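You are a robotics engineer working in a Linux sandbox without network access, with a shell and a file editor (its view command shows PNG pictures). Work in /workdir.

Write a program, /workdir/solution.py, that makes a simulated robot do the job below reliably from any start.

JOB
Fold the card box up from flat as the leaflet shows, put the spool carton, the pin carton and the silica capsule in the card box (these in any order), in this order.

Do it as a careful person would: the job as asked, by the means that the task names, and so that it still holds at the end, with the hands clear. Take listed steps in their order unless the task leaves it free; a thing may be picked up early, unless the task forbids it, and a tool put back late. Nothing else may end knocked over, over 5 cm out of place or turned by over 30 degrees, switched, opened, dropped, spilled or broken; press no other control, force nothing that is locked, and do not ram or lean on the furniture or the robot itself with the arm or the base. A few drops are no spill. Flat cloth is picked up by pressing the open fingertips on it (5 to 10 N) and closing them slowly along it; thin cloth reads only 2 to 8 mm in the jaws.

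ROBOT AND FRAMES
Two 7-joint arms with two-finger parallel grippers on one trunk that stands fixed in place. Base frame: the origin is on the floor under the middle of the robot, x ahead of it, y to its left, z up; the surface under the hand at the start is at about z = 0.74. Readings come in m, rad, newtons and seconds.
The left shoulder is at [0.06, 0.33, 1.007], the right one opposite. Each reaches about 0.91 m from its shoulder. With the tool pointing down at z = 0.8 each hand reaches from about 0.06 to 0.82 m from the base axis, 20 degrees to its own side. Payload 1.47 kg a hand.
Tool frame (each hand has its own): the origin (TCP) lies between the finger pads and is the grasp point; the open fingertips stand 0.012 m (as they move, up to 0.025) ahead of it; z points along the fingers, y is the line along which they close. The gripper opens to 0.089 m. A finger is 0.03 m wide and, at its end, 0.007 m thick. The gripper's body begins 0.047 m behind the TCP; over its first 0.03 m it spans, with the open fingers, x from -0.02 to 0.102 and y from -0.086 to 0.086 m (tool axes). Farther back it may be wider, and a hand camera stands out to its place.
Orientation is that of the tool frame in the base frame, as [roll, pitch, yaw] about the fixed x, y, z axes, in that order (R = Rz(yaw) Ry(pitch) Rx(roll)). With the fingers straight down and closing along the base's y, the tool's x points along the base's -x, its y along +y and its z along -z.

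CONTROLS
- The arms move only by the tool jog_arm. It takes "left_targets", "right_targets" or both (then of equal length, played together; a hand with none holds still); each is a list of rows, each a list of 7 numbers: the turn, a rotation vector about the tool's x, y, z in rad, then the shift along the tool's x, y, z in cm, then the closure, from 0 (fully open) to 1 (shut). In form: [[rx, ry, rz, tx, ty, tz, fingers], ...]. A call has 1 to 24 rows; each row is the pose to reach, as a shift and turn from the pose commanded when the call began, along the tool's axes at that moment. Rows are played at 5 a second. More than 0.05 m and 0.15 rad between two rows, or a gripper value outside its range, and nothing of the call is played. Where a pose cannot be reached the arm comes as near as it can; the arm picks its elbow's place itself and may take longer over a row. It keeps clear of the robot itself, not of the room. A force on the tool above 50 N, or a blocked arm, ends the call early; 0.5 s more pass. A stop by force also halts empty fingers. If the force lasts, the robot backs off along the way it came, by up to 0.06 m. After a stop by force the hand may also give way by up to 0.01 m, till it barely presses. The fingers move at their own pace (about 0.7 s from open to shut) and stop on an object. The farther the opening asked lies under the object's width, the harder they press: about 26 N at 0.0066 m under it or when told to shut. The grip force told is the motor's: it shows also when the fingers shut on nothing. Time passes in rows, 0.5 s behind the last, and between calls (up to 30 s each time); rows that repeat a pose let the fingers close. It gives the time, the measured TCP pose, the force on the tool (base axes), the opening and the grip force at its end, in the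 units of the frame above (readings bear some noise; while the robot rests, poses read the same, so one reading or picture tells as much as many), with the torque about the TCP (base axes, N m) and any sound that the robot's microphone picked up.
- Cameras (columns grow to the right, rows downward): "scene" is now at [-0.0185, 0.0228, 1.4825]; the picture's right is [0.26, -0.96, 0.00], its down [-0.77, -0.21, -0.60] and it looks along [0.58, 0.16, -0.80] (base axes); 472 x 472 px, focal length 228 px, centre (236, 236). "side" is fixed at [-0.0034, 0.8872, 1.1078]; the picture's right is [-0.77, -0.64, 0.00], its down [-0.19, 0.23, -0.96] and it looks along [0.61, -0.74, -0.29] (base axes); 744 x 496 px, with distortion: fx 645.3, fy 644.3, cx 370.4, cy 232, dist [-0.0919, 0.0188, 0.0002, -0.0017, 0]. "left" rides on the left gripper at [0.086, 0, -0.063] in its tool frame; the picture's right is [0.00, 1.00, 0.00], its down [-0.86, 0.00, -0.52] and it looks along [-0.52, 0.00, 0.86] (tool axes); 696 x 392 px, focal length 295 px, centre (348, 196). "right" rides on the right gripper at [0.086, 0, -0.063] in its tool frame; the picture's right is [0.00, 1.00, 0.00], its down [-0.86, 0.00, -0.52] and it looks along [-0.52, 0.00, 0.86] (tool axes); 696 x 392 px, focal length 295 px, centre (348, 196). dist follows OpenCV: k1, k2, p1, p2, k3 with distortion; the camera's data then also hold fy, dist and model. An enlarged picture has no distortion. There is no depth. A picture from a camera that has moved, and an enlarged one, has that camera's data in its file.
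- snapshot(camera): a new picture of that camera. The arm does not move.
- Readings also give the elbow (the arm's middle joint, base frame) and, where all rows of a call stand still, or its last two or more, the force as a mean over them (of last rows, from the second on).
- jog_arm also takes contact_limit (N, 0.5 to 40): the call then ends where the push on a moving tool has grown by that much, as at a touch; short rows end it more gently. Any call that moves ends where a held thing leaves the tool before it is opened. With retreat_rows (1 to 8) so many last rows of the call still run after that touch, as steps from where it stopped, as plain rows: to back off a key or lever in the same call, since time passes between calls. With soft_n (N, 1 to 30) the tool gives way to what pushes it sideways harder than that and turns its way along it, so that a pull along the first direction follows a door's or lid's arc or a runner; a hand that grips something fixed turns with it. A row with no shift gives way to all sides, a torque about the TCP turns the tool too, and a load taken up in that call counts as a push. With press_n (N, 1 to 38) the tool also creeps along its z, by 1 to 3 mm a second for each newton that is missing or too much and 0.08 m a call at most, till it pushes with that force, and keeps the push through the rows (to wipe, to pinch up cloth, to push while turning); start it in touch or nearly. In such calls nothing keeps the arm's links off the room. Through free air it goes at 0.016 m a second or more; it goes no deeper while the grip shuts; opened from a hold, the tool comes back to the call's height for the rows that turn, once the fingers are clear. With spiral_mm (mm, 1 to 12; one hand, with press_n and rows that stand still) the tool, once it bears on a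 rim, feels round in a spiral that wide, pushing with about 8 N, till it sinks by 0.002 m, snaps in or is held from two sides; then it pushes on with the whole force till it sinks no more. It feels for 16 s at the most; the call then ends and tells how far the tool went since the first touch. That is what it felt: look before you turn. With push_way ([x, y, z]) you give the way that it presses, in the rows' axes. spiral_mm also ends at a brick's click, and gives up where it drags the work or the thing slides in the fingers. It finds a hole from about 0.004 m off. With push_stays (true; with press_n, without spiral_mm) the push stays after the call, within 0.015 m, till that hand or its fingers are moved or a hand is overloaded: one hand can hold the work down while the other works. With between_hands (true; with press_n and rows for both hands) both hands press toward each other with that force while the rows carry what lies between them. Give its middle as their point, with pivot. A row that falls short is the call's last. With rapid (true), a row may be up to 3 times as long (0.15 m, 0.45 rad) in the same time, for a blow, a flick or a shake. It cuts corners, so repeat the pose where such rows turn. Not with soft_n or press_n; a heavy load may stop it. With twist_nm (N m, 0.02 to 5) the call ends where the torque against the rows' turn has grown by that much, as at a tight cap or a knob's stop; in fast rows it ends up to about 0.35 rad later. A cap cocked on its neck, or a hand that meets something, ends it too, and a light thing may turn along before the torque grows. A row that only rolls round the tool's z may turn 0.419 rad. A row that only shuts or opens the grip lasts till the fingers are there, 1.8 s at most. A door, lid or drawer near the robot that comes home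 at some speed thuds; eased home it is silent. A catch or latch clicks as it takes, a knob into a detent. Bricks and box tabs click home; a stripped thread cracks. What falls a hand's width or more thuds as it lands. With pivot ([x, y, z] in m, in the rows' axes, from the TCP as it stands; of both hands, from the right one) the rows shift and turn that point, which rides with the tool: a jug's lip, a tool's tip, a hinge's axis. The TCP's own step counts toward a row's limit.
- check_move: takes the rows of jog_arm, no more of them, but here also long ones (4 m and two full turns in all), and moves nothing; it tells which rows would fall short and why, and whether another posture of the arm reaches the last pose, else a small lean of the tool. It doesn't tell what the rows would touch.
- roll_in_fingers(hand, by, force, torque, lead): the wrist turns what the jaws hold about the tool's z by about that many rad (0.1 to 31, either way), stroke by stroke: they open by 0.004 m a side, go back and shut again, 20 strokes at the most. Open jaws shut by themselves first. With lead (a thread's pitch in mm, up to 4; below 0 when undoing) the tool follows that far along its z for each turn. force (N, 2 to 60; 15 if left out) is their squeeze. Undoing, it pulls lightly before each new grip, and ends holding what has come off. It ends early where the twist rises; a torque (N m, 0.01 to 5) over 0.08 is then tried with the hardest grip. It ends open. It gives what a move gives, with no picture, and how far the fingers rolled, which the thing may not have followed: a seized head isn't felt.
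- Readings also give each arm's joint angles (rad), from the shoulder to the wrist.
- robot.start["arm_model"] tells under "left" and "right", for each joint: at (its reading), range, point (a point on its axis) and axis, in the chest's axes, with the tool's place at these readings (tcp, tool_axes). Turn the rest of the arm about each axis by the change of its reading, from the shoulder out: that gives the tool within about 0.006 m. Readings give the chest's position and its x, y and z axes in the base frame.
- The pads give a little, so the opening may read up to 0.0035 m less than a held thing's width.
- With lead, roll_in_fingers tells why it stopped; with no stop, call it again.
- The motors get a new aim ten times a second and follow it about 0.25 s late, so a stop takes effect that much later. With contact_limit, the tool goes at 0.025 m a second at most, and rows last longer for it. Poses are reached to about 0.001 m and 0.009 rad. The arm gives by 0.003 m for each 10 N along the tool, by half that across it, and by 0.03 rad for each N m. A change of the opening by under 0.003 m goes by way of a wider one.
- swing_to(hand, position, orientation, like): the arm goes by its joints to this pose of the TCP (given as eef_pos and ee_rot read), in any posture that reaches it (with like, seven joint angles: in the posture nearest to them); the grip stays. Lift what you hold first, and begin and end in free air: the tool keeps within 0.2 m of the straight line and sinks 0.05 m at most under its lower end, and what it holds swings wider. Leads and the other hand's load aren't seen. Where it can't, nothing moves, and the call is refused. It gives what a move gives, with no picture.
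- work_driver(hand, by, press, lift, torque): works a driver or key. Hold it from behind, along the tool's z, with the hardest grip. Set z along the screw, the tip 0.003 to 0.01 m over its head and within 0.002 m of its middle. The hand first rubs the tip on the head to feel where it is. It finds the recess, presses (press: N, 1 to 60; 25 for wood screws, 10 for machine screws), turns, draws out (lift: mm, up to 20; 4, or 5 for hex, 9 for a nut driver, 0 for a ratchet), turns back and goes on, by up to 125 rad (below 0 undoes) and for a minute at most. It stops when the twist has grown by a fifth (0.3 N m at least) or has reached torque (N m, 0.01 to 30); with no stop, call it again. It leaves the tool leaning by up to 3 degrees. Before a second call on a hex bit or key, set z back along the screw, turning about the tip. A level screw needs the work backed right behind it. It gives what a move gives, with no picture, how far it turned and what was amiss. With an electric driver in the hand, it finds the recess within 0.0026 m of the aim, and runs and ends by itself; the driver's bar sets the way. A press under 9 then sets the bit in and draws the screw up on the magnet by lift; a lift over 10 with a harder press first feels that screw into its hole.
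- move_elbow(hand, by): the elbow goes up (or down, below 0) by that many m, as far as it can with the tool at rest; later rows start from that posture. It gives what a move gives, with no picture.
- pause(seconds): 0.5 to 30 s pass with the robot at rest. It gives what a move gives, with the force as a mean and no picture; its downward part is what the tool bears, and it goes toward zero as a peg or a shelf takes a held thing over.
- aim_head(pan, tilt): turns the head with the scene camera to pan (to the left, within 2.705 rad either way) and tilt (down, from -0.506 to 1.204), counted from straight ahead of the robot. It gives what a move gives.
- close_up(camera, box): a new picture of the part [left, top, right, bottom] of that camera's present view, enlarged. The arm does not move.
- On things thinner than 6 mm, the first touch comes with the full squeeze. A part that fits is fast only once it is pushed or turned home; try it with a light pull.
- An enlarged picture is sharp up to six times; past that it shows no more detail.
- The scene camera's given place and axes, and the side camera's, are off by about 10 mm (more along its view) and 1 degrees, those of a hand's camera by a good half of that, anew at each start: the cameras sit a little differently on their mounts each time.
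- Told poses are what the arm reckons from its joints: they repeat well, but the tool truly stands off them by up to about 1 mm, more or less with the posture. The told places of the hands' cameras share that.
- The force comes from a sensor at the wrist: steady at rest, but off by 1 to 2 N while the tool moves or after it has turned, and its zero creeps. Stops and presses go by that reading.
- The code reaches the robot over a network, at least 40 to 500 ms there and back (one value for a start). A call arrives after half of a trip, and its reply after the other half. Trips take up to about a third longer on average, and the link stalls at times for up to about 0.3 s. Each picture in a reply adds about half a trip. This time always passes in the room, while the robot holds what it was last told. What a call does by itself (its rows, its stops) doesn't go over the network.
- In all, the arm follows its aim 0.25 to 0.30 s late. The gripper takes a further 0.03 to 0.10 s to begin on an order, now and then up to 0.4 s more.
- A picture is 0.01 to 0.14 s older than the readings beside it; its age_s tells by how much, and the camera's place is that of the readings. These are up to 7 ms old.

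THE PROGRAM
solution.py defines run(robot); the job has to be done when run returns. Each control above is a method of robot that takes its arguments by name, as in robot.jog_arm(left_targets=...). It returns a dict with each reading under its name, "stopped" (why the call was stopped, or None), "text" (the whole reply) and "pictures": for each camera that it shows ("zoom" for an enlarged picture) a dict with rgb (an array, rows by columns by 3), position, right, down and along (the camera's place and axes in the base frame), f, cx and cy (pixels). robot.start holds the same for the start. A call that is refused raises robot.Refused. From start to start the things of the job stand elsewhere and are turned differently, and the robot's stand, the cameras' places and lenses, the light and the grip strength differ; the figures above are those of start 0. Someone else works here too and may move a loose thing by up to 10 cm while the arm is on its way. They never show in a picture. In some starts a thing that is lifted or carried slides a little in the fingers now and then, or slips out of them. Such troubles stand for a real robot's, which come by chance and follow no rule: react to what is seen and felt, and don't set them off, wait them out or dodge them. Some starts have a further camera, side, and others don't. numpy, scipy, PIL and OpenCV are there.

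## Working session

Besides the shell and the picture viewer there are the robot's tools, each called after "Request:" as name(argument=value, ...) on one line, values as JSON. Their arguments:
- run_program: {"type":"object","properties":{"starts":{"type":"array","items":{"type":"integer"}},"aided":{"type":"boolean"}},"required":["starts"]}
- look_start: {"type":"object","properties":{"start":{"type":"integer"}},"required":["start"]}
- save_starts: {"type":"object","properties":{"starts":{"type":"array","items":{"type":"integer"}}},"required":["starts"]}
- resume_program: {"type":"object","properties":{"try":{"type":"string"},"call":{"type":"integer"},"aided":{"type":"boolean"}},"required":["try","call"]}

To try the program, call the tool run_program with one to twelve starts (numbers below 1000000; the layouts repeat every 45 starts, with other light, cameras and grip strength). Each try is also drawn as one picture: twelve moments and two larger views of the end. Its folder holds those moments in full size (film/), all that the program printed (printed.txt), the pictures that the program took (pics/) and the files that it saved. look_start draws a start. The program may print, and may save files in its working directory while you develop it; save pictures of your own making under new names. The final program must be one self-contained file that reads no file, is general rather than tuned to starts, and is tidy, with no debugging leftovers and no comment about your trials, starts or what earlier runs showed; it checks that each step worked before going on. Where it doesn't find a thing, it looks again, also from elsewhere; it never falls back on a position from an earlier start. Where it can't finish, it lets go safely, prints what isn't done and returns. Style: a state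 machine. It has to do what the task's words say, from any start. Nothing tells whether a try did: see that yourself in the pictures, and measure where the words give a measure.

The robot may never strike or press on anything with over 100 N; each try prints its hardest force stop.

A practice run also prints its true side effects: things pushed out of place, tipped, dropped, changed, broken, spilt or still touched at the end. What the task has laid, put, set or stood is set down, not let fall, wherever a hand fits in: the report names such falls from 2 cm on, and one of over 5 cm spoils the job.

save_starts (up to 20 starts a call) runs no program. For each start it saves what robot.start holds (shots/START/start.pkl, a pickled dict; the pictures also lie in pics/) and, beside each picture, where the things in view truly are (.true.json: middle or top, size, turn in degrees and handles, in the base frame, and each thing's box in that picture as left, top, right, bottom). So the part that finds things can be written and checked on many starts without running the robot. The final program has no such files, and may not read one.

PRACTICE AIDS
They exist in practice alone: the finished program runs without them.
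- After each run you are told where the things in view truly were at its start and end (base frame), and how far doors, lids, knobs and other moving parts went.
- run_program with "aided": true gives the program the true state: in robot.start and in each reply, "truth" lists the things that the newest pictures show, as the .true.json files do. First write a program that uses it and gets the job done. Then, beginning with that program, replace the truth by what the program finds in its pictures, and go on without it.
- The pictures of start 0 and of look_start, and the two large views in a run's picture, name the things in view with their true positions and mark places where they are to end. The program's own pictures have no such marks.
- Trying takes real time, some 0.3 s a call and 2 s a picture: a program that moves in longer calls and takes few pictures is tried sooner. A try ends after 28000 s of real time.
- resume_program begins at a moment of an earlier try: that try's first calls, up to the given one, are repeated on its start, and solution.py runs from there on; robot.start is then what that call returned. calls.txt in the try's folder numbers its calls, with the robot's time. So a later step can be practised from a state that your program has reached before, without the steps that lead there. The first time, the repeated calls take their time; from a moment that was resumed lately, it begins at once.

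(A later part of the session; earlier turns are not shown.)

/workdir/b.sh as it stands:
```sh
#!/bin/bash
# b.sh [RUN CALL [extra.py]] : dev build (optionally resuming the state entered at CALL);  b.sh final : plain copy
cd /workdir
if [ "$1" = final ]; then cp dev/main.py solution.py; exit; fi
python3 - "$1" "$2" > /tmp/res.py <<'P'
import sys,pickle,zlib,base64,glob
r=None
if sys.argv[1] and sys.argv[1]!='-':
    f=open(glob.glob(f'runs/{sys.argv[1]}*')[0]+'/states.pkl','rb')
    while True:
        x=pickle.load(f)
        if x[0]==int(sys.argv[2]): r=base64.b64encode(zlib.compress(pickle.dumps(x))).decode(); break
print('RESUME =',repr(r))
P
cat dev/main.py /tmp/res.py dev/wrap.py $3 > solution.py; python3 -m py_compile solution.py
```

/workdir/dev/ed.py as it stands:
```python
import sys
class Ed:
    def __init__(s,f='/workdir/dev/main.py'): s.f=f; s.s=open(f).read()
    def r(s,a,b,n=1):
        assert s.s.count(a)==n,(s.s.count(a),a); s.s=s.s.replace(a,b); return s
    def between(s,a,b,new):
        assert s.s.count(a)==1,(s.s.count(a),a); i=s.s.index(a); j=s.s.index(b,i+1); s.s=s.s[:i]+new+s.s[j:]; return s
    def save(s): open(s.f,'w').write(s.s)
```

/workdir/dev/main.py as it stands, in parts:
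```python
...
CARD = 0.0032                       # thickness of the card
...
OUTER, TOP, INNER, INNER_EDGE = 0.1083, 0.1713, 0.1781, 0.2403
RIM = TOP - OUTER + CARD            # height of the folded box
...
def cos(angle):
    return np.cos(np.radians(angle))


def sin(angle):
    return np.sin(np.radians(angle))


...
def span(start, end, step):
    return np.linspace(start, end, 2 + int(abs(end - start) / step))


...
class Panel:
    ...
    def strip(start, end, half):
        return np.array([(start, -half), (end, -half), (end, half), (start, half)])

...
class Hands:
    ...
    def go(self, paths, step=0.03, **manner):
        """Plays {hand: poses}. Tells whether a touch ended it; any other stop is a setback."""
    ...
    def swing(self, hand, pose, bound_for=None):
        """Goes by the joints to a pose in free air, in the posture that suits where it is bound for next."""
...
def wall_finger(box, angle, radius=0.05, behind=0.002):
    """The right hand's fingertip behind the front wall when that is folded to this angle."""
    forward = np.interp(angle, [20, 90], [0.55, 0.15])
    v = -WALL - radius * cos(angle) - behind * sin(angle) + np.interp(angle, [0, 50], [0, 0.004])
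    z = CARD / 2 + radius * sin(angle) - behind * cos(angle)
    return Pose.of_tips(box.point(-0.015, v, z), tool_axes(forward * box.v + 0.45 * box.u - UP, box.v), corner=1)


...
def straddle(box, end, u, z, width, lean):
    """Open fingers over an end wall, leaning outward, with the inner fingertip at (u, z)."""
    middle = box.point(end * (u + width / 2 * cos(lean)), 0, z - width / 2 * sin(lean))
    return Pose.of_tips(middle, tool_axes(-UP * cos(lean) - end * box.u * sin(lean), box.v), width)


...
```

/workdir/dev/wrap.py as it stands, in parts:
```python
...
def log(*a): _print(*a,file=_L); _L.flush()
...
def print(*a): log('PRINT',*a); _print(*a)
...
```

Request:
resume_program(try="022_start31", call=78, aided=true)

```text
start 31: the program ran to its end; ended at 191 s after 27 calls; force stops 1, the hardest at 50 N; side effects: sample box is still touched; picture: runs/025_start31/film.png
truly, at the start (base frame, m): card box middle [0.438, -0.131, 0.741], turned 135.0 degrees; spool carton middle [0.52, 0.276, 0.756], turned -46.0 degrees; card box inside top [0.435, -0.134, 0.743], turned 135.0 degrees; pin carton middle [0.639, -0.349, 0.756], turned 158.0 degrees; silica capsule middle [0.402, -0.393, 0.757], turned -68.0 degrees; card box front wall middle [0.508, -0.061, 0.741], turned to 0.0 degrees (shut 90.0, open 0.0); card box left back ear middle [0.465, -0.295, 0.741], turned to 0.0 degrees (shut 90.0, open 0.0); card box right front ear middle [0.411, 0.033, 0.741], turned to 0.0 degrees (shut 90.0, open 0.0); card box back wall middle [0.369, -0.2, 0.741], turned to 0.0 degrees (shut 90.0, open 0.0); card box left outer wall middle [0.537, -0.23, 0.741], turned to 0.0 degrees (shut 90.0, open 0.0); card box left front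 ear middle [0.602, -0.158, 0.741], turned to 0.0 degrees (shut 90.0, open 0.0); card box left wall top middle [0.562, -0.254, 0.741], turned to 0.0 degrees (shut 90.0, open 0.0); leaflet middle [0.808, 0.098, 0.873], turned -82.0 degrees; card box left inner wall middle [0.586, -0.279, 0.741], turned to 0.0 degrees (shut 90.0, open 0.0); card box right outer wall middle [0.339, -0.032, 0.741], turned to 0.0 degrees (shut 90.0, open 0.0); card box right wall top middle [0.314, -0.007, 0.741], turned to 0.0 degrees (shut 90.0, open 0.0)
truly, at the end (base frame, m): card box middle [0.381, 0.038, 0.741], turned 93.0 degrees; spool carton middle [0.562, 0.34, 0.756], turned -90.0 degrees; card box inside top [0.377, 0.038, 0.743], turned 93.0 degrees; pin carton middle [0.639, -0.349, 0.756], turned 158.0 degrees; silica capsule middle [0.402, -0.393, 0.757], turned -68.0 degrees; card box back wall middle [0.283, 0.034, 0.744], turned to 4.7 degrees (shut 90.0, open 0.0); card box front wall middle [0.479, 0.043, 0.742], turned to 0.3 degrees (shut 90.0, open 0.0); card box right outer wall middle [0.375, 0.178, 0.742], turned to 0.1 degrees (shut 90.0, open 0.0); card box left back ear middle [0.29, -0.101, 0.744], turned to 0.0 degrees (shut 90.0, open 0.0); card box right front ear middle [0.472, 0.177, 0.742], turned to 0.0 degrees (shut 90.0, open 0.0); card box right wall top middle [0.373, 0.213, 0.742], turned to 0.1 degrees (shut 90.0, open 0.0); card box right back ear middle [0.278, 0.169, 0.744], turned to 0.0 degrees (shut 90.0, open 0.0); card box left outer wall middle [0.387, -0.102, 0.742], turned to 0.0 degrees (shut 90.0, open 0.0); card box left front ear middle [0.484, -0.092, 0.742], turned to 0.0 degrees (shut 90.0, open 0.0); card box right inner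 wall middle [0.372, 0.247, 0.742], turned to 0.1 degrees (shut 90.0, open 0.0); card box left wall top middle [0.389, -0.136, 0.742], turned to 0.1 degrees (shut 90.0, open 0.0)
truly, parts that move: card box front wall turns from 90 (shut) to 0 (open) degrees: 0 at the start, 0 to 0.3 on the way, 0.3 at the end; card box left back ear turns from 90 (shut) to 0 (open) degrees: 0 at the start, 0 to 0 on the way, 0 at the end; card box right front ear turns from 90 (shut) to 0 (open) degrees: 0 at the start, 0 to 0 on the way, 0 at the end; card box back wall turns from 90 (shut) to 0 (open) degrees: 0 at the start, 0 to 17.7 on the way, 4.7 at the end; card box left outer wall turns from 90 (shut) to 0 (open) degrees: 0 at the start, 0 to 0.1 on the way, 0 at the end; card box left front ear turns from 90 (shut) to 0 (open) degrees: 0 at the start, 0 to 0 on the way, 0 at the end; card box left wall top turns from 90 (shut) to 0 (open) degrees: 0 at the start, 0 to 0.1 on the way, 0.1 at the end; card box left inner wall turns from 90 (shut) to 0 (open) degrees: 0 at the start, 0 to 0 on the way, 0 at the end
```

```bash
cd /workdir && cat runs/025*/log.txt | cut -c1-220
```

```text
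  [85] obs [1.0, 0.0] 0.4s (0.373,0.041,1.5) err(-1.0,0.6,-0.3) 
  pin: x0.3752 yaw1.5 W0.0 L[-8.2, 4.1, 26.0] R[0.3, 0.0, 0.2] [0.2009, 0.0151, 0.8002] z0.741 tilt0
  0.05: x0.3764 yaw1.8 W11.5 L[-6.2, 3.5, 24.6] R[-2.2, -0.6, -2.8] [0.2318, 0.0148, 0.7524] z0.741 tilt0
    back: x0.3772 yaw2.0 W0.9 L[-5.6, 3.9, 26.1] R[0.2, -0.4, 0.2] [0.2008, 0.0145, 0.8006] z0.741 tilt0
  0.05: x0.3772 yaw2.0 W11.1 L[-5.5, 4.3, 26.4] R[-1.9, -0.2, -3.1] [0.2325, 0.0154, 0.7521] z0.741 tilt0
    back: x0.3772 yaw2.0 W1.0 L[-5.3, 4.2, 26.4] R[0.2, -0.1, 0.2] [0.2004, 0.015, 0.8004] z0.741 tilt0
  0.048: x0.3774 yaw1.8 W12.6 L[-5.2, 3.4, 26.0] R[-1.6, -0.5, -2.9] [0.234, 0.0156, 0.7518] z0.741 tilt0
    back: x0.3776 yaw1.8 W0.8 L[-4.9, 3.4, 26.0] R[0.5, -0.4, 0.3] [0.2003, 0.015, 0.8006] z0.741 tilt0
  0.046: x0.3778 yaw2.1 W14.2 L[-4.4, 3.5, 25.4] R[-2.0, -1.5, -3.4] [0.2359, 0.0153, 0.7516] z0.741 tilt0
    back: x0.3780 yaw2.1 W0.8 L[-4.5, 4.0, 25.9] R[0.3, -0.3, 0.2] [0.2014, 0.015, 0.8004] z0.741 tilt0
  0.044: x0.3782 yaw2.1 W16.3 L[-4.1, 3.5, 25.0] R[-2.8, -1.2, -3.9] [0.238, 0.015, 0.7519] z0.741 tilt0
    back: x0.3782 yaw2.1 W3.0 L[-4.2, 3.8, 25.9] R[0.3, -0.3, 0.1] [0.2005, 0.015, 0.8007] z0.741 tilt0
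  0.042: x0.3788 yaw2.1 W17.7 L[-4.0, 3.4, 25.8] R[-2.0, -0.1, -3.6] [0.2396, 0.0149, 0.7513] z0.741 tilt0
    back: x0.3788 yaw2.1 W4.6 L[-3.8, 4.1, 25.0] R[0.5, -0.3, 0.3] [0.2008, 0.0149, 0.8007] z0.741 tilt0
   ![102] jog_arm ['stopped in row 7 (left hand): the force on the tool passed its limit at 50 N (the readings are from after the stop); the commanded pose is now the measured one']
  STOP: x0.3808 yaw2.7 W4.7 L[-0.4, -0.5, 1.1] R[0.4, -0.5, -0.1] [0.2416, 0.016, 0.7325] z0.741 tilt0
time: 189.2
left_eef_pos: [0.3886, 0.059, 0.7708]
left_ee_rot: [3.127, 0.386, 1.591]
left_wrist_force: [-0.4, -0.5, 1.1]
left_torque: [-0.1, 0.0, -0.01]
left_grip_width: 0.0
left_finger_force: 21.9
left_joint angles: [0.548, 0.188, 0.126, 2.524, 1.016, 0.309, 1.304]
left_elbow: [0.147, 0.2691, 1.2849]
right_eef_pos: [0.2416, 0.016, 0.7325]
right_ee_rot: [-2.674, -0.424, -0.178]
right_wrist_force: [0.4, -0.5, -0.1]
right_torque: [0.03, 0.05, 0.06]
right_grip_width: 0.0
right_finger_force: 22.9
right_joint angles: [1.326, 0.497, 0.082, 2.801, 0.614, -0.768, 0.887]
right_elbow: [0.101, -0.1489, 1.24]
right joints allow a turn about the tool's z of: [1.745, -2.967]
chest position: [-0.0001, -0.0, 1.0069]
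chest axes: [[1.0, 0.0, 0.0], [0.0, 1.0, -0.0001], [0.0, 0.0001, 1.0]]
head pan, tilt: [-0.002, 0.918]
stops so far: 1, the hardest at 50 N
stopped in row 7 (left hand): the force on the tool passed its limit at 50 N (the readings are from after the stop); the commanded pose is now the measured one
END 105 189.2 real 46
  [105] end (0.373,0.041,1.5) err(-7.4,2.6,-1.1) Wf=0/5
```

```bash
cd /workdir && awk '$1>=67 && $1<=100' runs/022_start0/moves.txt | sed 's/ w0[^|]*//g' | grep -B1 press_n | grep -v '^--' | cut -c1-200; echo; grep -A1 "STATE slide" runs/022_start31/log.txt runs/021_start1/log.txt -h | grep obs;  awk '$1>=44 && $1<=78' runs/022_start31/moves.txt | sed 's/ w0[^|]*//g' | grep -B1 press_n | grep -v '^--' | cut -c1-200
```

```text
67 100.4 jog_arm [] l [0.534  0.2963 0.7704] F[0.1 0.2 0.3]| r [0.6977 0.0535 0.7704] F[ 0.  -0.6 -0.4]
68 105.9 jog_arm ['press_n'] l [0.4972 0.2499 0.7701] F[0.5 1.2 3.6]| r [ 0.6065 -0.0161  0.7694] F[ 3.8  2.2 11. ]
69 109.0 jog_arm ['press_n'] l [0.4777 0.2174 0.7702] F[0.5 1.2 2.7]| r [ 0.5344 -0.064   0.7696] F[ 3.7  2.4 11.4]
74 114.5 jog_arm [] l [0.4812 0.2206 0.7703] F[0.  0.3 0.2]| r [ 0.5424 -0.0478  0.7705] F[0.  0.1 0.2]
75 119.2 jog_arm ['press_n'] l [0.4558 0.1781 0.7698] F[1.3 1.3 3.5]| r [ 0.4448 -0.0979  0.7694] F[ 0.2 -0.3  0.7]
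80 124.0 jog_arm [] l [0.4591 0.1855 0.7704] F[0.1 0.2 0.1]| r [ 0.4985 -0.0878  0.7694] F[0.6 0.1 0.6]
81 127.1 jog_arm ['press_n'] l [0.4591 0.1845 0.7698] F[0.2 1.9 4.5]| r [ 0.452  -0.0925  0.7693] F[0.2 0.1 0.6]
86 131.9 jog_arm [] l [0.4596 0.1842 0.7703] F[0.  0.2 0.2]| r [ 0.4865 -0.0897  0.7695] F[ 0.2 -0.1  0.9]
87 135.0 jog_arm ['press_n'] l [0.4591 0.1838 0.7698] F[0.2 0.7 4.5]| r [ 0.4536 -0.0917  0.7692] F[ 1.8 -0.2  2.7]
92 139.6 jog_arm [] l [0.4581 0.1826 0.7702] F[-0.2  0.2  0. ]| r [ 0.4769 -0.0907  0.7697] F[ 0.2 -0.1 -0.3]
93 141.9 jog_arm ['press_n'] l [0.4586 0.1829 0.7697] F[-1.3  0.7  5.2]| r [ 0.4551 -0.0922  0.7693] F[ 1.6 -0.1  2.2]
98 146.3 jog_arm [] l [0.4579 0.1831 0.7706] F[0.3 0.1 0.2]| r [ 0.4713 -0.0911  0.7694] F[0.7 0.2 0.9]
99 148.6 jog_arm ['press_n'] l [0.4587 0.1831 0.7698] F[-1.2  0.6  4.7]| r [ 0.4572 -0.0919  0.7689] F[ 2.6 -0.4  4. ]

  [45] obs [0.0] 0.2s (0.437,-0.131,45.0) err(-0.9,0.1,-0.2) 
  [54] obs [0.0] 0.3s (0.396,-0.022,23.4) err(-1.1,0.5,-0.3) 
  [60] obs [0.0] 0.3s (0.384,0.034,8.0) err(-0.7,0.8,0.0) 
  [66] obs [0.0] 0.2s (0.377,0.040,3.4) err(-1.1,0.5,-0.0) 
  [72] obs [0.0] 0.2s (0.375,0.041,2.2) err(-0.8,1.0,-0.2) 
  [78] obs [0.0] 0.2s (0.373,0.041,1.5) err(-1.0,0.7,-0.3) 
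  [28] obs [0.0] 0.2s (0.536,-0.033,1.1) err(0.7,1.4,0.1) 
  [36] obs [0.4] 0.3s (0.526,0.023,-0.2) err(0.8,1.1,0.0) 
  [42] obs [0.2] 0.2s (0.521,0.035,-0.0) err(0.6,1.2,-0.0) 
50 87.5 jog_arm [] l [ 0.3273 -0.0355  0.7696] F[0.1 0.4 0.4]| r [ 0.5259 -0.2278  0.7701] F[ 0.5 -0.3  1.1]
51 93.2 jog_arm ['press_n'] l [0.3403 0.0917 0.769 ] F[-0.2 -0.1  1.9]| r [ 0.4369 -0.1644  0.7702] F[ 0.2 -0.5  0.9]
52 96.6 jog_arm ['press_n'] l [0.355  0.166  0.7692] F[-1.3  1.9  2.5]| r [ 0.3733 -0.1089  0.7698] F[ 1.1 -1.8  3.6]
57 103.3 jog_arm [] l [0.3301 0.103  0.7697] F[-0.2  0.9  0.8]| r [ 0.4416 -0.1477  0.7697] F[-0.3 -0.4  1.7]
58 108.6 jog_arm ['press_n'] l [0.3635 0.1877 0.7694] F[-0.4 -0.8  3. ]| r [ 0.3463 -0.087   0.7698] F[ 0.8 -2.   5.6]
63 115.0 jog_arm [] l [0.3549 0.1701 0.7698] F[0.3 1.  0.1]| r [ 0.3935 -0.1008  0.7699] F[ 0.3 -0.4  1.1]
64 118.3 jog_arm ['press_n'] l [0.3605 0.1793 0.7694] F[-1.1 -1.   5.1]| r [ 0.3538 -0.0945  0.7699] F[ 0.4 -0.3  1.4]
69 124.4 jog_arm [] l [0.3589 0.1774 0.7697] F[-0.6  2.   1.5]| r [ 0.375  -0.0962  0.77  ] F[ 0.4 -1.2  2.7]
70 126.9 jog_arm ['press_n'] l [0.3594 0.1779 0.7694] F[-0.9  0.5  4.9]| r [ 0.3573 -0.0947  0.7695] F[ 1.3 -0.1  2.3]
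75 133.1 jog_arm [] l [0.3596 0.1781 0.7694] F[-0.3  1.2  0.6]| r [ 0.37   -0.0951  0.7696] F[-0.6 -0.4  2.1]
76 135.6 jog_arm ['press_n'] l [0.3598 0.178  0.769 ] F[-1.5  0.4  4.8]| r [ 0.3577 -0.0952  0.7695] F[1.8 0.5 2.6]
```

```bash
cd /workdir && python3 - <<'E'
import sys; sys.path.insert(0,'/workdir/dev')
from ed import Ed
e=Ed()
e.r("min(1.15, 0.2 / length)","min(1.1, 0.2 / length)").r("step=0.007, press_n=4)","step=0.007, press_n=8)")
e.between("        if box[wall] < 30:\n            way_in","        hands.swing(\"right\", way_in[0]",'''        if box[wall] < 30:
            way_in = [wall_finger(box, 0, 0.082, 0.032), wall_finger(box, 0, 0.058, 0.032)]
            way_in += [wall_finger(box, 0, 0.05, behind) for behind in span(0.032, 0.002, 0.004)]
            way_in += [wall_finger(box, angle) for angle in (5, 10, 15)]
        else:
            way_in = [wall_finger(box, 20, 0.085)]
''')
e.r('''        hands.go({"right": way_in + [wall_finger(box, angle) for angle in span(first, over, 10)]})
''','''        hands.go({"right": way_in + [wall_finger(box, angle) for angle in (*span(20, 130, 10), *span(134, over, 4))]})
''')
e.between("    Toward the end that finger keeps its height","\n\n# ----",'''    Toward the end that finger rises against the other, so that the tabs ride over the floor to their slots.
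    """
    radius, top = np.interp(angle, [180, 240], [0.042, 0.052]), min(angle, 180)
    u = OUTER + (INNER - TOP) * cos(top) + radius * cos(angle) + CARD / 2 * sin(angle)
    z = RIM - CARD / 2 + (INNER - TOP) * sin(top) + radius * sin(angle) - CARD / 2 * cos(angle)
    z = max(z, np.interp(angle, [245, 270], [0.018, 0.022]))
    lean = np.interp(angle, [160, 180, 220, 245, 270], [45, 40, 12, -8, -1])
    backed = (OUTER + 0.002 - u) / cos(lean) + (RIM - z) * max(0, -sin(lean))
    return straddle(box, end, u, z, min(0.075, backed + np.interp(angle, [130, 175], [0.04, 0])), lean)
''')
e.r("span(110, 270, 6)","span(110, 270, 5)").r("span(175, 270, 6)","span(175, 270, 5)")
e.save()
E
cat > dev/lg.sh <<'E'
#!/bin/bash
# compact summary of runs: lg.sh PREFIX
for d in /workdir/runs/$1*; do echo "== $(basename $d)"; python3 - $d <<'P'
import sys,re
out=[];last=None
for l in open(sys.argv[1]+'/log.txt'):
    m=re.match(r'\[(\d+)\].*STATE (\w+)',l)
    if m:
        if last==m[2]: out[-1]+='+'
        else: out.append(f'{m[2]}@{m[1]}')
        last=m[2]
    elif l.startswith('PRINT') or 'REFUSED' in l or 'Error' in l or l.startswith('END'): out.append('\n   '+l.strip()[:170]+'\n'); last=None
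    elif 'heard' in l: out.append('<'+re.search(r"heard: ([^']*)",l)[1]+'>')
print(' '.join(out).replace('\n \n','\n').rstrip())
P
done
E
chmod +x dev/lg.sh; ./b.sh
```

```text
(no output)
```

Request:
run_program(starts=[0,2,22,36], aided=true)

```text
start 0: the program ran to its end; ended at 709 s after 402 calls; force stops 1, the hardest at 50 N; side effects: none; picture: runs/026_start0/film.png
truly, at the start (base frame, m): card box middle [0.618, 0.18, 0.741], turned -58.0 degrees; spool carton middle [0.52, 0.528, 0.756], turned 51.0 degrees; card box inside top [0.621, 0.182, 0.743], turned -58.0 degrees; pin carton middle [0.483, -0.183, 0.756], turned 60.0 degrees; silica capsule middle [0.524, 0.003, 0.757], turned -169.0 degrees; card box left inner wall middle [0.506, 0.358, 0.741], turned to 0.0 degrees (shut 90.0, open 0.0); card box left wall top middle [0.525, 0.328, 0.741], turned to 0.0 degrees (shut 90.0, open 0.0); card box right front ear middle [0.607, 0.015, 0.741], turned to 0.0 degrees (shut 90.0, open 0.0); card box left outer wall middle [0.543, 0.299, 0.741], turned to 0.0 degrees (shut 90.0, open 0.0); card box front wall middle [0.534, 0.128, 0.741], turned to 0.0 degrees (shut 90.0, open 0.0); card box left back ear middle [0.628, 0.346, 0.741], turned to 0.0 degrees (shut 90.0, open 0.0); card box left front ear middle [0.464, 0.243, 0.741], turned to 0.0 degrees (shut 90.0, open 0.0); card box right outer wall middle [0.692, 0.062, 0.741], turned to 0.0 degrees (shut 90.0, open 0.0); card box right wall top middle [0.711, 0.032, 0.741], turned to 0.0 degrees (shut 90.0, open 0.0); card box right inner wall middle [0.729, 0.003, 0.741], turned to 0.0 degrees (shut 90.0, open 0.0); card box back wall middle [0.701, 0.233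, 0.741], turned to 0.0 degrees (shut 90.0, open 0.0)
truly, at the end (base frame, m): card box middle [0.465, 0.055, 0.741], turned 90.0 degrees; spool carton middle [0.464, 0.099, 0.759], turned 89.0 degrees; card box inside top [0.461, 0.055, 0.743], turned 90.0 degrees; pin carton middle [0.465, 0.004, 0.759], turned 89.0 degrees; silica capsule middle [0.463, 0.053, 0.76], turned -109.0 degrees; stop post middle [0.506, 0.745, 0.786], turned -90.0 degrees; punch holder middle [0.506, 0.805, 0.76], turned -90.0 degrees; card box right wall top middle [0.465, 0.16, 0.804], turned to 93.1 degrees (shut 90.0, open 0.0); card box right back ear middle [0.427, 0.16, 0.773], turned to 89.6 degrees (shut 90.0, open 0.0); card box right outer wall middle [0.465, 0.163, 0.773], turned to 89.6 degrees (shut 90.0, open 0.0); card box right inner wall middle [0.465, 0.156, 0.773], turned to 86.2 degrees (shut 90.0, open 0.0)
truly, parts that move: card box left inner wall turns from 90 (shut) to 0 (open) degrees: 0 at the start, 0 to 109.1 on the way, 86.3 at the end; card box left wall top turns from 90 (shut) to 0 (open) degrees: 0 at the start, 0 to 94 on the way, 93 at the end; card box right front ear turns from 90 (shut) to 0 (open) degrees: 0 at the start, -44.4 to 156.3 on the way, 89.6 at the end; card box left outer wall turns from 90 (shut) to 0 (open) degrees: 0 at the start, 0 to 90.4 on the way, 89.6 at the end; card box front wall turns from 90 (shut) to 0 (open) degrees: 0 at the start, 0 to 151 on the way, 87.4 at the end; card box left back ear turns from 90 (shut) to 0 (open) degrees: 0 at the start, -47.1 to 150.6 on the way, 89.6 at the end; card box left front ear turns from 90 (shut) to 0 (open) degrees: 0 at the start, -44.4 to 151.5 on the way, 89.6 at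 the end; card box right outer wall turns from 90 (shut) to 0 (open) degrees: 0 at the start, -0.1 to 90.4 on the way, 89.6 at the end
fold_wall: an arm was held up (stopped in row 4 (left hand): the force on the tool passed its limit at 50 N (the readings are from after the stop); the commanded pose is now the measured one)
The box is folded and holds the spool carton, the pin carton and the silica capsule.

start 2: the program ran to its end; ended at 656 s after 349 calls; force stops 0; side effects: none; picture: runs/026_start2/film.png
truly, at the start (base frame, m): card box middle [0.636, 0.04, 0.741], turned -97.0 degrees; spool carton middle [0.568, 0.415, 0.756], turned -38.0 degrees; card box inside top [0.64, 0.04, 0.743], turned -97.0 degrees; pin carton middle [0.665, -0.318, 0.756], turned 121.0 degrees; silica capsule middle [0.807, -0.154, 0.757], turned -156.0 degrees; card box right front ear middle [0.525, -0.082, 0.741], turned to 0.0 degrees (shut 90.0, open 0.0); card box right inner wall middle [0.612, -0.167, 0.741], turned to 0.0 degrees (shut 90.0, open 0.0); card box right wall top middle [0.616, -0.133, 0.741], turned to 0.0 degrees (shut 90.0, open 0.0); card box right outer wall middle [0.62, -0.099, 0.741], turned to 0.0 degrees (shut 90.0, open 0.0); card box left front ear middle [0.556, 0.185, 0.741], turned to 0.0 degrees (shut 90.0, open 0.0); card box front wall middle [0.539, 0.052, 0.741], turned to 0.0 degrees (shut 90.0, open 0.0); card box right back ear middle [0.717, -0.105, 0.741], turned to 0.0 degrees (shut 90.0, open 0.0); card box left outer wall middle [0.652, 0.179, 0.741], turned to 0.0 degrees (shut 90.0, open 0.0); card box left wall top middle [0.656, 0.214, 0.741], turned to 0.0 degrees (shut 90.0, open 0.0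); card box left inner wall middle [0.66, 0.248, 0.741], turned to 0.0 degrees (shut 90.0, open 0.0); card box back wall middle [0.734, 0.029, 0.741], turned to 0.0 degrees (shut 90.0, open 0.0)
truly, at the end (base frame, m): card box middle [0.519, -0.042, 0.741], turned 94.0 degrees; spool carton middle [0.514, 0.005, 0.759], turned -85.0 degrees; card box inside top [0.515, -0.042, 0.743], turned 94.0 degrees; pin carton middle [0.523, -0.089, 0.759], turned 95.0 degrees; silica capsule middle [0.518, -0.04, 0.76], turned -77.0 degrees; punch holder middle [0.556, 0.705, 0.76], turned -90.0 degrees
truly, parts that move: card box right front ear turns from 90 (shut) to 0 (open) degrees: 0 at the start, -55.9 to 155.9 on the way, 89.6 at the end; card box right inner wall turns from 90 (shut) to 0 (open) degrees: 0 at the start, 0 to 110.5 on the way, 86.1 at the end; card box right wall top turns from 90 (shut) to 0 (open) degrees: 0 at the start, 0 to 94.1 on the way, 93.3 at the end; card box right outer wall turns from 90 (shut) to 0 (open) degrees: 0 at the start, -0.1 to 90.4 on the way, 89.6 at the end; card box left front ear turns from 90 (shut) to 0 (open) degrees: 0 at the start, -55.9 to 155.1 on the way, 89.6 at the end; card box front wall turns from 90 (shut) to 0 (open) degrees: 0 at the start, 0 to 154.2 on the way, 88 at the end; card box right back ear turns from 90 (shut) to 0 (open) degrees: 0 at the start, -47.2 to 149.7 on the way, 89.6 at the end; card box left outer wall turns from 90 (shut) to 0 (open) degrees: 0 at the start, 0 to 90.4 on the way, 89.6 at the end
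pack: the silica capsule lies elsewhere now
The box is folded and holds the spool carton, the pin carton and the silica capsule.

start 22: the program ran to its end; ended at 339 s after 186 calls; force stops 0; side effects: none; picture: runs/026_start22/film.png
truly, at the start (base frame, m): card box middle [0.469, 0.007, 0.741], turned -94.0 degrees; spool carton middle [0.396, 0.38, 0.756], turned 110.0 degrees; card box inside top [0.473, 0.007, 0.743], turned -94.0 degrees; pin carton middle [0.333, -0.285, 0.756], turned -33.0 degrees; silica capsule middle [0.664, -0.213, 0.757], turned 74.0 degrees; card box left front ear middle [0.38, 0.148, 0.741], turned to 0.0 degrees (shut 90.0, open 0.0); card box right inner wall middle [0.456, -0.201, 0.741], turned to 0.0 degrees (shut 90.0, open 0.0); card box right wall top middle [0.458, -0.167, 0.741], turned to 0.0 degrees (shut 90.0, open 0.0); card box right outer wall middle [0.46, -0.132, 0.741], turned to 0.0 degrees (shut 90.0, open 0.0); card box front wall middle [0.371, 0.013, 0.741], turned to 0.0 degrees (shut 90.0, open 0.0); card box right front ear middle [0.364, -0.121, 0.741], turned to 0.0 degrees (shut 90.0, open 0.0); card box left outer wall middle [0.477, 0.147, 0.741], turned to 0.0 degrees (shut 90.0, open 0.0); card box left wall top middle [0.479, 0.182, 0.741], turned to 0.0 degrees (shut 90.0, open 0.0); card box left inner wall middle [0.482, 0.216, 0.741], turned to 0.0 degrees (shut 90.0, open 0.0); card box right back ear middle [0.557, -0.133, 0.741], turned to 0.0 degrees (shut 90.0, open 0.0); card box left back ear middle [0.574, 0.136, 0.741], turned to 0.0 degrees (shut 90.0, open 0.0)
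truly, at the end (base frame, m): card box middle [0.374, 0.041, 0.741], turned 90.0 degrees; spool carton middle [0.496, 0.381, 0.756], turned 90.0 degrees; card box inside top [0.37, 0.041, 0.743], turned 90.0 degrees; pin carton middle [0.486, -0.326, 0.756], turned -90.0 degrees; silica capsule middle [0.664, -0.213, 0.757], turned 74.0 degrees; stop post middle [0.406, 0.645, 0.786], turned -90.0 degrees; round punch middle [0.406, 0.705, 0.767], turned -90.0 degrees; punch holder middle [0.406, 0.705, 0.76], turned -90.0 degrees; card box right inner wall middle [0.373, 0.25, 0.742], turned to -0.0 degrees (shut 90.0, open 0.0); card box right wall top middle [0.373, 0.215, 0.742], turned to 0.2 degrees (shut 90.0, open 0.0); top plate middle [0.586, 0.705, 0.751], turned -90.0 degrees; card box right outer wall middle [0.373, 0.181, 0.742], turned to 0.0 degrees (shut 90.0, open 0.0); card box right back ear middle [0.277, 0.175, 0.742], turned to 0.0 degrees (shut 90.0, open 0.0); card box right front ear middle [0.458, 0.171, 0.771], turned to -33.4 degrees (shut 90.0, open 0.0); card box left inner wall middle [0.375, -0.169, 0.742], turned to -0.0 degrees (shut 90.0, open 0.0)
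truly, parts that move: card box left front ear turns from 90 (shut) to 0 (open) degrees: 0 at the start, -62.2 to 0 on the way, -33.4 at the end; card box right inner wall turns from 90 (shut) to 0 (open) degrees: 0 at the start, 0 to 0 on the way, -0 at the end; card box right wall top turns from 90 (shut) to 0 (open) degrees: 0 at the start, 0 to 0.2 on the way, 0.2 at the end; card box right outer wall turns from 90 (shut) to 0 (open) degrees: 0 at the start, 0 to 0.1 on the way, 0 at the end; card box front wall turns from 90 (shut) to 0 (open) degrees: 0 at the start, 0 to 156.1 on the way, 87.8 at the end; card box right front ear turns from 90 (shut) to 0 (open) degrees: 0 at the start, -62.2 to 0 on the way, -33.4 at the end; card box left outer wall turns from 90 (shut) to 0 (open) degrees: 0 at the start, 0 to 0 on the way, 0 at the end; card box left wall top turns from 90 (shut) to 0 (open) degrees: 0 at the start, 0 to 0.2 on the way, 0.2 at the end
fold_wall: an arm was held up (out of reach)
fold_wall: an arm was held up (out of reach)
fold_wall: an arm was held up (out of reach)
fold_wall: an arm was held up (out of reach)
fold_wall: an arm was held up (out of reach)
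fold_wall: an arm was held up (out of reach)
Gave up at 'fold_wall' (last trouble: an arm was held up (out of reach)). Not done: folding the box, putting the spool carton in, putting the pin carton in, putting the silica capsule in.

start 36: the program ran to its end; ended at 300 s after 181 calls; force stops 4, the hardest at 50 N; side effects: none; picture: runs/026_start36/film.png
truly, at the start (base frame, m): card box middle [0.579, -0.052, 0.741], turned 84.0 degrees; spool carton middle [0.538, 0.336, 0.756], turned -121.0 degrees; card box inside top [0.575, -0.052, 0.743], turned 84.0 degrees; pin carton middle [0.438, -0.233, 0.756], turned -161.0 degrees; silica capsule middle [0.541, -0.363, 0.757], turned 146.0 degrees; card box right back ear middle [0.496, 0.091, 0.741], turned to 0.0 degrees (shut 90.0, open 0.0); card box right outer wall middle [0.593, 0.087, 0.741], turned to 0.0 degrees (shut 90.0, open 0.0); card box right wall top middle [0.596, 0.122, 0.741], turned to 0.0 degrees (shut 90.0, open 0.0); card box right inner wall middle [0.599, 0.156, 0.741], turned to 0.0 degrees (shut 90.0, open 0.0); card box back wall middle [0.481, -0.043, 0.741], turned to 0.0 degrees (shut 90.0, open 0.0); card box left back ear middle [0.47, -0.177, 0.741], turned to 0.0 degrees (shut 90.0, open 0.0); card box right front ear middle [0.688, 0.073, 0.741], turned to 0.0 degrees (shut 90.0, open 0.0); card box left inner wall middle [0.559, -0.26, 0.741], turned to 0.0 degrees (shut 90.0, open 0.0); card box left wall top middle [0.562, -0.226, 0.741], turned to 0.0 degrees (shut 90.0, open 0.0); card box left outer wall middle [0.566, -0.192, 0.741], turned to 0.0 degrees (shut 90.0, open 0.0); card box front wall middle [0.677, -0.062, 0.741],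 turned to 0.0 degrees (shut 90.0, open 0.0)
truly, at the end (base frame, m): card box middle [0.489, 0.034, 0.741], turned 94.0 degrees; spool carton middle [0.596, 0.37, 0.756], turned -90.0 degrees; card box inside top [0.485, 0.034, 0.743], turned 94.0 degrees; pin carton middle [0.662, -0.37, 0.756], turned -90.0 degrees; silica capsule middle [0.541, -0.363, 0.757], turned 146.0 degrees; stop post middle [0.506, 0.595, 0.786], turned -90.0 degrees; punch holder middle [0.506, 0.655, 0.76], turned -90.0 degrees; card box right inner wall middle [0.473, 0.242, 0.742], turned to -0.0 degrees (shut 90.0, open 0.0); card box right wall top middle [0.476, 0.208, 0.742], turned to 0.6 degrees (shut 90.0, open 0.0); card box right back ear middle [0.385, 0.161, 0.755], turned to 0.1 degrees (shut 90.0, open 0.0); card box right outer wall middle [0.478, 0.174, 0.742], turned to 0.0 degrees (shut 90.0, open 0.0); top plate middle [0.686, 0.655, 0.751], turned -90.0 degrees
truly, parts that move: card box right back ear turns from 90 (shut) to 0 (open) degrees: 0 at the start, 0 to 0.1 on the way, 0.1 at the end; card box right outer wall turns from 90 (shut) to 0 (open) degrees: 0 at the start, -0.1 to 0.1 on the way, 0 at the end; card box right wall top turns from 90 (shut) to 0 (open) degrees: 0 at the start, 0 to 1.3 on the way, 0.6 at the end; card box right inner wall turns from 90 (shut) to 0 (open) degrees: 0 at the start, 0 to 0 on the way, -0 at the end; card box back wall turns from 90 (shut) to 0 (open) degrees: 0 at the start, 0 to 45.9 on the way, 26.4 at the end; card box left back ear turns from 90 (shut) to 0 (open) degrees: 0 at the start, 0 to 0.1 on the way, 0 at the end; card box right front ear turns from 90 (shut) to 0 (open) degrees: 0 at the start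, 0 to 0.3 on the way, 0.3 at the end; card box left inner wall turns from 90 (shut) to 0 (open) degrees: 0 at the start, 0 to 0 on the way, -0 at the end
fold_wall: an arm was held up (stopped in row 20 (left hand): the force on the tool passed its limit at 50 N (the readings are from after the stop); the commanded pose is now the measured one)
fold_wall: an arm was held up (stopped in row 4 (left hand): the force on the tool passed its limit at 50 N (the readings are from after the stop); the commanded pose is now the measured one)
fold_wall: an arm was held up (stopped in row 22 (left hand): the force on the tool passed its limit at 50 N (the readings are from after the stop); the commanded pose is now the measured one)
fold_wall: an arm was held up (stopped in row 23 (left hand): the force on the tool passed its limit at 50 N (the readings are from after the stop); the commanded pose is now the measured one)
Gave up at 'fold_wall' (last trouble: an arm was held up (stopped in row 23 (left hand): the force on the tool passed its limit at 50 N (the readings are from after the stop); the commanded pose is now the measured one)). Not done: folding the box, putting the spool carton in, putting the pin carton in, putting the silica capsule in.
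```

```bash
cd /workdir && dev/lg.sh 026
```

```text
== 026_start0
survey@0 make_room@23++ slide@61+++ fold_wall@83 
   PRINT fold_wall: an arm was held up (stopped in row 4 (left hand): the force on the tool passed its limit at 50 N (the readings are from after the stop); the commanded po
 fold_wall@97 make_room@100 slide@105+ fold_wall@114 make_room@134 turn_box@139+ fold_wall@152 make_room@169 fold_ear@174++++ raise_end@251++ roll_end@284 <click, click>+ <click, click>+ pack@335+++ check@398 
   PRINT The box is folded and holds the spool carton, the pin carton and the silica capsule.
   END 402 708.5 real 636
== 026_start2
survey@0 make_room@32 slide@36++ fold_wall@52 make_room@72 turn_box@77+ fold_wall@90 make_room@107 fold_ear@112++++ raise_end@189++ roll_end@222 <click, click>+ <click, click>+ pack@273++ 
   PRINT pack: the silica capsule lies elsewhere now
 pack@326+ check@345 
   PRINT The box is folded and holds the spool carton, the pin carton and the silica capsule.
   END 349 656.2 real 592
== 026_start22
survey@0 make_room@23++ slide@61++ fold_wall@76 
   PRINT fold_wall: an arm was held up (out of reach)
 fold_wall@91 
   PRINT fold_wall: an arm was held up (out of reach)
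 fold_wall@103 make_room@120 turn_box@125+ fold_wall@138 
   PRINT fold_wall: an arm was held up (out of reach)
 fold_wall@150 
   PRINT fold_wall: an arm was held up (out of reach)
 fold_wall@162 
   PRINT fold_wall: an arm was held up (out of reach)
 fold_wall@174 
   PRINT fold_wall: an arm was held up (out of reach)
   PRINT Gave up at 'fold_wall' (last trouble: an arm was held up (out of reach)). Not done: folding the box, putting the spool carton in, putting the pin carton in, putting
   END 186 339.2 real 276
== 026_start36
survey@0 make_room@23++ slide@61+ fold_wall@71 
   PRINT fold_wall: an arm was held up (stopped in row 20 (left hand): the force on the tool passed its limit at 50 N (the readings are from after the stop); the commanded p
 fold_wall@86 make_room@89 slide@94+ fold_wall@103 
   PRINT fold_wall: an arm was held up (stopped in row 4 (left hand): the force on the tool passed its limit at 50 N (the readings are from after the stop); the commanded po
 fold_wall@117 make_room@120 slide@125+ fold_wall@134 
   PRINT fold_wall: an arm was held up (stopped in row 22 (left hand): the force on the tool passed its limit at 50 N (the readings are from after the stop); the commanded p
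 fold_wall@149 make_room@152 slide@157+ fold_wall@166 
   PRINT fold_wall: an arm was held up (stopped in row 23 (left hand): the force on the tool passed its limit at 50 N (the readings are from after the stop); the commanded p
   PRINT Gave up at 'fold_wall' (last trouble: an arm was held up (stopped in row 23 (left hand): the force on the tool passed its limit at 50 N (the readings are from after
   END 181 300.2 real 236
```

```bash
cd /workdir && awk '($1>=78 && $1<=83) || ($1>=111 && $1<=114) || ($1>=143 && $1<=146)|| ($1>=175 && $1<=178)' runs/026_start36/moves.txt | sed "s/ w0.0000//g; s/\['press_n', 'push_way', 'push_stays'\]/PRESS/"| cut -c1-230; echo;  awk '($1>=90 && $1<=94)' runs/026_start0/moves.txt | sed "s/ w0.0000//g; s/\['press_n', 'push_way', 'push_stays'\]/PRESS/"| cut -c1-230; echo; grep '!\[' runs/026_start22/log.txt | cut -c1-300; awk '($1>=83 && $1<=88) || ($1>=109 && $1<=114) || ($1>=143 && $1<=147)' runs/026_start22/moves.txt | sed "s/ w0.0000//g; s/\['press_n', 'push_way', 'push_stays'\]/PRESS/"| cut -c1-230
```

```text
78 115.0 swing_to  l [0.4863 0.0569 0.9211] F[ 0.3 -0.3 -0.2] q[ 0.5  0.1 -0.1  2.2  0.5  0.8  1.7]
79 118.1 swing_to  r [0.3014 0.0125 0.853 ] F[-0.1  0.1  0.1] q[ 1.1  0.   0.2  2.7  1.4 -0.4 -0. ]
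80 120.8 jog_arm [] l [0.4864 0.0567 0.7712] F[ 0.5  0.1 -0.1] q[0.5 0.4 0.  2.2 0.8 0.5 1.4] | r [0.3013 0.0128 0.7931] F[-0.1  0.   0.2] q[ 1.   0.2  0.2  2.8  0.7 -0.5  0.6]
81 122.2 jog_arm PRESS l [0.4871 0.0561 0.7705] F[-9.5  4.  26.7] q[0.5 0.4 0.  2.2 0.8 0.5 1.4]
82 126.9 jog_arm [] r [0.3433 0.0121 0.7814] F[-0.6 -0.6 -1.3] q[ 0.8  0.3  0.2  2.7  0.4 -0.5  0.7]
83 129.5 jog_arm [] r [0.343  0.0121 0.9099] F[ 0.4 -0.2 -0.2] q[-0.5  0.3  1.8  2.4  2.  -0.6 -1. ]
111 174.1 swing_to  r [0.301  0.0117 0.8534] F[0.1 0.3 0.6] q[ 1.2  0.   0.2  2.7  1.4 -0.4 -0. ]
112 177.5 jog_arm [] l [0.4844 0.0564 0.7713] F[0.  0.2 0. ] q[0.5 0.4 0.  2.2 0.8 0.5 1.4] | r [0.3004 0.0112 0.7935] F[0.  0.2 0.1] q[ 1.   0.2  0.2  2.8  0.7 -0.5  0.6]
113 178.9 jog_arm PRESS l [0.4876 0.0556 0.7713] F[-0.2  0.3  1.5] q[0.5 0.4 0.  2.2 0.8 0.4 1.4]
114 180.4 jog_arm [] r [0.3005 0.011  0.9106] F[0.  0.2 0. ] q[ 1.2 -0.1  0.1  2.4  2.2 -0.4 -1. ]
143 228.9 jog_arm [] l [0.4836 0.0562 0.7714] F[0.3 0.3 0.1] q[0.5 0.4 0.  2.2 0.8 0.5 1.4] | r [0.2994 0.0131 0.7936] F[0.1 0.2 0.3] q[ 1.   0.2  0.2  2.8  0.7 -0.5  0.6]
144 230.4 jog_arm PRESS l [0.4858 0.0555 0.7706] F[-7.8  5.1 26.4] q[0.5 0.4 0.  2.2 0.8 0.5 1.4]
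145 235.4 jog_arm [] r [0.3526 0.0093 0.7928] F[ 0.  -1.1 -1.2] q[ 0.6  0.2  0.3  2.7  0.2 -0.3  0.8]
146 237.4 jog_arm [] r [0.3502 0.0116 0.9104] F[-0.2  0.  -0.2] q[ 0.2 -0.3  0.8  2.6  0.8  0.2  0.4]
175 283.3 jog_arm [] l [0.4854 0.0563 0.7712] F[0.1 0.4 0.3] q[0.5 0.4 0.  2.2 0.8 0.5 1.4] | r [0.302  0.0097 0.7939] F[-0.2  0.   0. ] q[ 1.   0.2  0.2  2.8  0.6 -0.5  0.6]
176 284.8 jog_arm PRESS l [0.4874 0.0552 0.7703] F[-7.5  3.8 24.4] q[0.5 0.4 0.  2.2 0.8 0.4 1.4]
177 290.0 jog_arm [] r [0.3592 0.0079 0.7975] F[ 0.1 -2.3 -1. ] q[ 0.4  0.2  0.4  2.7 -0.1 -0.2  0.9]
178 291.8 jog_arm [] r [0.3584 0.0102 0.9099] F[ 0.1 -0.1  0.3] q[-1.3  0.4  2.1  2.6 -0.8  0.3  1.4]

90 138.6 swing_to  l [0.484  0.0756 0.921 ] F[0. 0. 0.] q[ 0.5  0.  -0.1  2.2  0.5  0.8  1.7]
91 141.3 swing_to  r [0.3    0.0303 0.8535] F[-0.3 -1.  -1.4] q[ 0.7  0.1  0.6  2.6  1.4 -0.4 -0.1]
92 144.0 jog_arm [] l [0.4832 0.0756 0.7713] F[ 0.  -0.2  0.6] q[0.4 0.4 0.1 2.3 0.8 0.4 1.4] | r [0.3    0.0303 0.7937] F[-0.1 -0.7 -1. ] q[ 0.6  0.3  0.7  2.7  0.9 -0.6  0.3]
93 145.3 jog_arm PRESS l [0.487  0.075  0.7715] F[-0.2 -0.3  0.7] q[0.4 0.4 0.1 2.3 0.7 0.4 1.4]
94 147.0 jog_arm [] r [0.3001 0.0299 0.9106] F[ 0.3 -0.7 -0.6] q[ 0.7 -0.   0.6  2.4  2.3 -0.4 -1.1]

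   ![37] jog_arm ['stopped in row 17 (right hand): touch']
   ![54] jog_arm ['stopped in row 17 (left hand): touch']
   ![87] jog_arm ["right hand out of reach, approached as far as the arm can: row 3 (row 3: the arm would meet the robot's body; short by 0.006 m and 0.0 rad)"]
   ![99] jog_arm ["right hand out of reach, approached as far as the arm can: row 3 (row 3: the arm would meet the robot's body; short by 0.004 m and 0.0 rad)"]
   ![146] jog_arm ["right hand out of reach, approached as far as the arm can: row 3 (row 3: the arm would meet the robot's body; short by 0.007 m and 0.0 rad)"]
   ![158] jog_arm ["right hand out of reach, approached as far as the arm can: row 3 (row 3: the arm would meet the robot's body; short by 0.006 m and 0.0 rad)"]
   ![170] jog_arm ["right hand out of reach, approached as far as the arm can: row 3 (row 3: the arm would meet the robot's body; short by 0.006 m and 0.0 rad)"]
   ![182] jog_arm ["right hand out of reach, approached as far as the arm can: row 3 (row 3: the arm would meet the robot's body; short by 0.006 m and 0.0 rad)"]
83 113.8 swing_to  l [0.3863 0.0611 0.9216] F[ 1.2 -1.7 -0.3] q[ 0.5 -0.2  0.   2.5  0.5  0.7  1.8]
84 117.1 swing_to  r [0.2003 0.0232 0.8539] F[ 1.5 -0.6  0.6] q[ 1.2  0.   0.5  2.6  1.7 -0.6 -0.1]
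85 119.7 jog_arm [] l [0.3863 0.0606 0.7717] F[ 1.2 -1.7 -0.2] q[0.6 0.2 0.1 2.5 1.  0.3 1.3] | r [0.2007 0.023  0.7935] F[ 1.1 -0.3  0.9] q[ 1.2  0.3  0.5  2.8  1.2 -0.7  0.5]
86 121.1 jog_arm PRESS l [0.3871 0.06   0.7706] F[-6.8  2.1 26.9] q[0.6 0.2 0.1 2.5 1.  0.3 1.3]
87 122.3 jog_arm [] r [0.2    0.0234 0.7296] F[ 1.4 -0.5  1.4] q[ 1.2  0.6  0.4  2.7  0.9 -0.9  0.7]
88 124.5 jog_arm [] r [0.1995 0.0231 0.9094] F[ 1.1 -1.   0.8] q[ 1.2 -0.1  0.5  2.5  2.2 -0.6 -0.6]
109 172.4 jog_arm [] l [0.3878 0.0603 0.7712] F[ 1.4 -1.6 -0.2] q[0.6 0.2 0.1 2.5 1.  0.4 1.3] | r [0.2026 0.0225 0.793 ] F[ 0.8 -0.5  1.2] q[ 1.2  0.3  0.5  2.7  1.3 -0.7  0.5]
110 173.8 jog_arm PRESS l [0.3887 0.0594 0.7706] F[-8.1  3.9 27.8] q[0.6 0.2 0.1 2.5 1.  0.4 1.3]
111 180.1 jog_arm [] r [0.2853 0.0185 0.8106] F[-3.  -1.4  1.7] q[-0.3  0.1  1.4  2.7  0.7 -0.1  0.4]
112 183.3 jog_arm [] r [0.3378 0.0182 0.7872] F[-10.5  -5.6  18.8] q[ 0.   0.3  0.9  2.6  0.5 -0.1  0.4]
113 190.9 pause  l [0.3925 0.058  0.7707] F[-1.6  0.5 25.8] q[0.6 0.2 0.1 2.5 1.  0.3 1.3] | r [0.3402 0.018  0.783 ] F[-3.6 -0.8  7.6] q[ 0.1  0.3  0.9  2.6  0.5 -0.1  0.4]
114 193.5 jog_arm [] r [0.2683 0.0193 0.8035] F[ 0.8 -0.4  0.7] q[ 0.3  0.1  0.9  2.8  0.8 -0.3  0.5]
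143 239.9 swing_to  r [0.1976 0.0212 0.8534] F[ 1.3 -0.6  1.3] q[ 1.2  0.   0.5  2.7  1.8 -0.5 -0.1]
144 242.5 jog_arm [] l [0.3824 0.0618 0.7714] F[ 1.4 -2.3  0. ] q[0.6 0.2 0.1 2.5 1.  0.3 1.3] | r [0.1976 0.0214 0.7934] F[ 1.6 -0.1  1.1] q[ 1.2  0.3  0.5  2.8  1.2 -0.7  0.5]
145 243.9 jog_arm PRESS l [0.3832 0.0611 0.7706] F[-6.7  2.3 26.9] q[0.6 0.2 0.1 2.5 1.  0.3 1.3]
146 245.2 jog_arm [] r [0.1979 0.0216 0.7308] F[ 1.1 -0.5  0.9] q[ 1.2  0.6  0.4  2.7  0.9 -0.9  0.7]
147 247.0 jog_arm [] r [0.1966 0.0208 0.9104] F[ 1.2 -0.5  1. ] q[ 1.2 -0.1  0.5  2.5  2.2 -0.6 -0.6]
```

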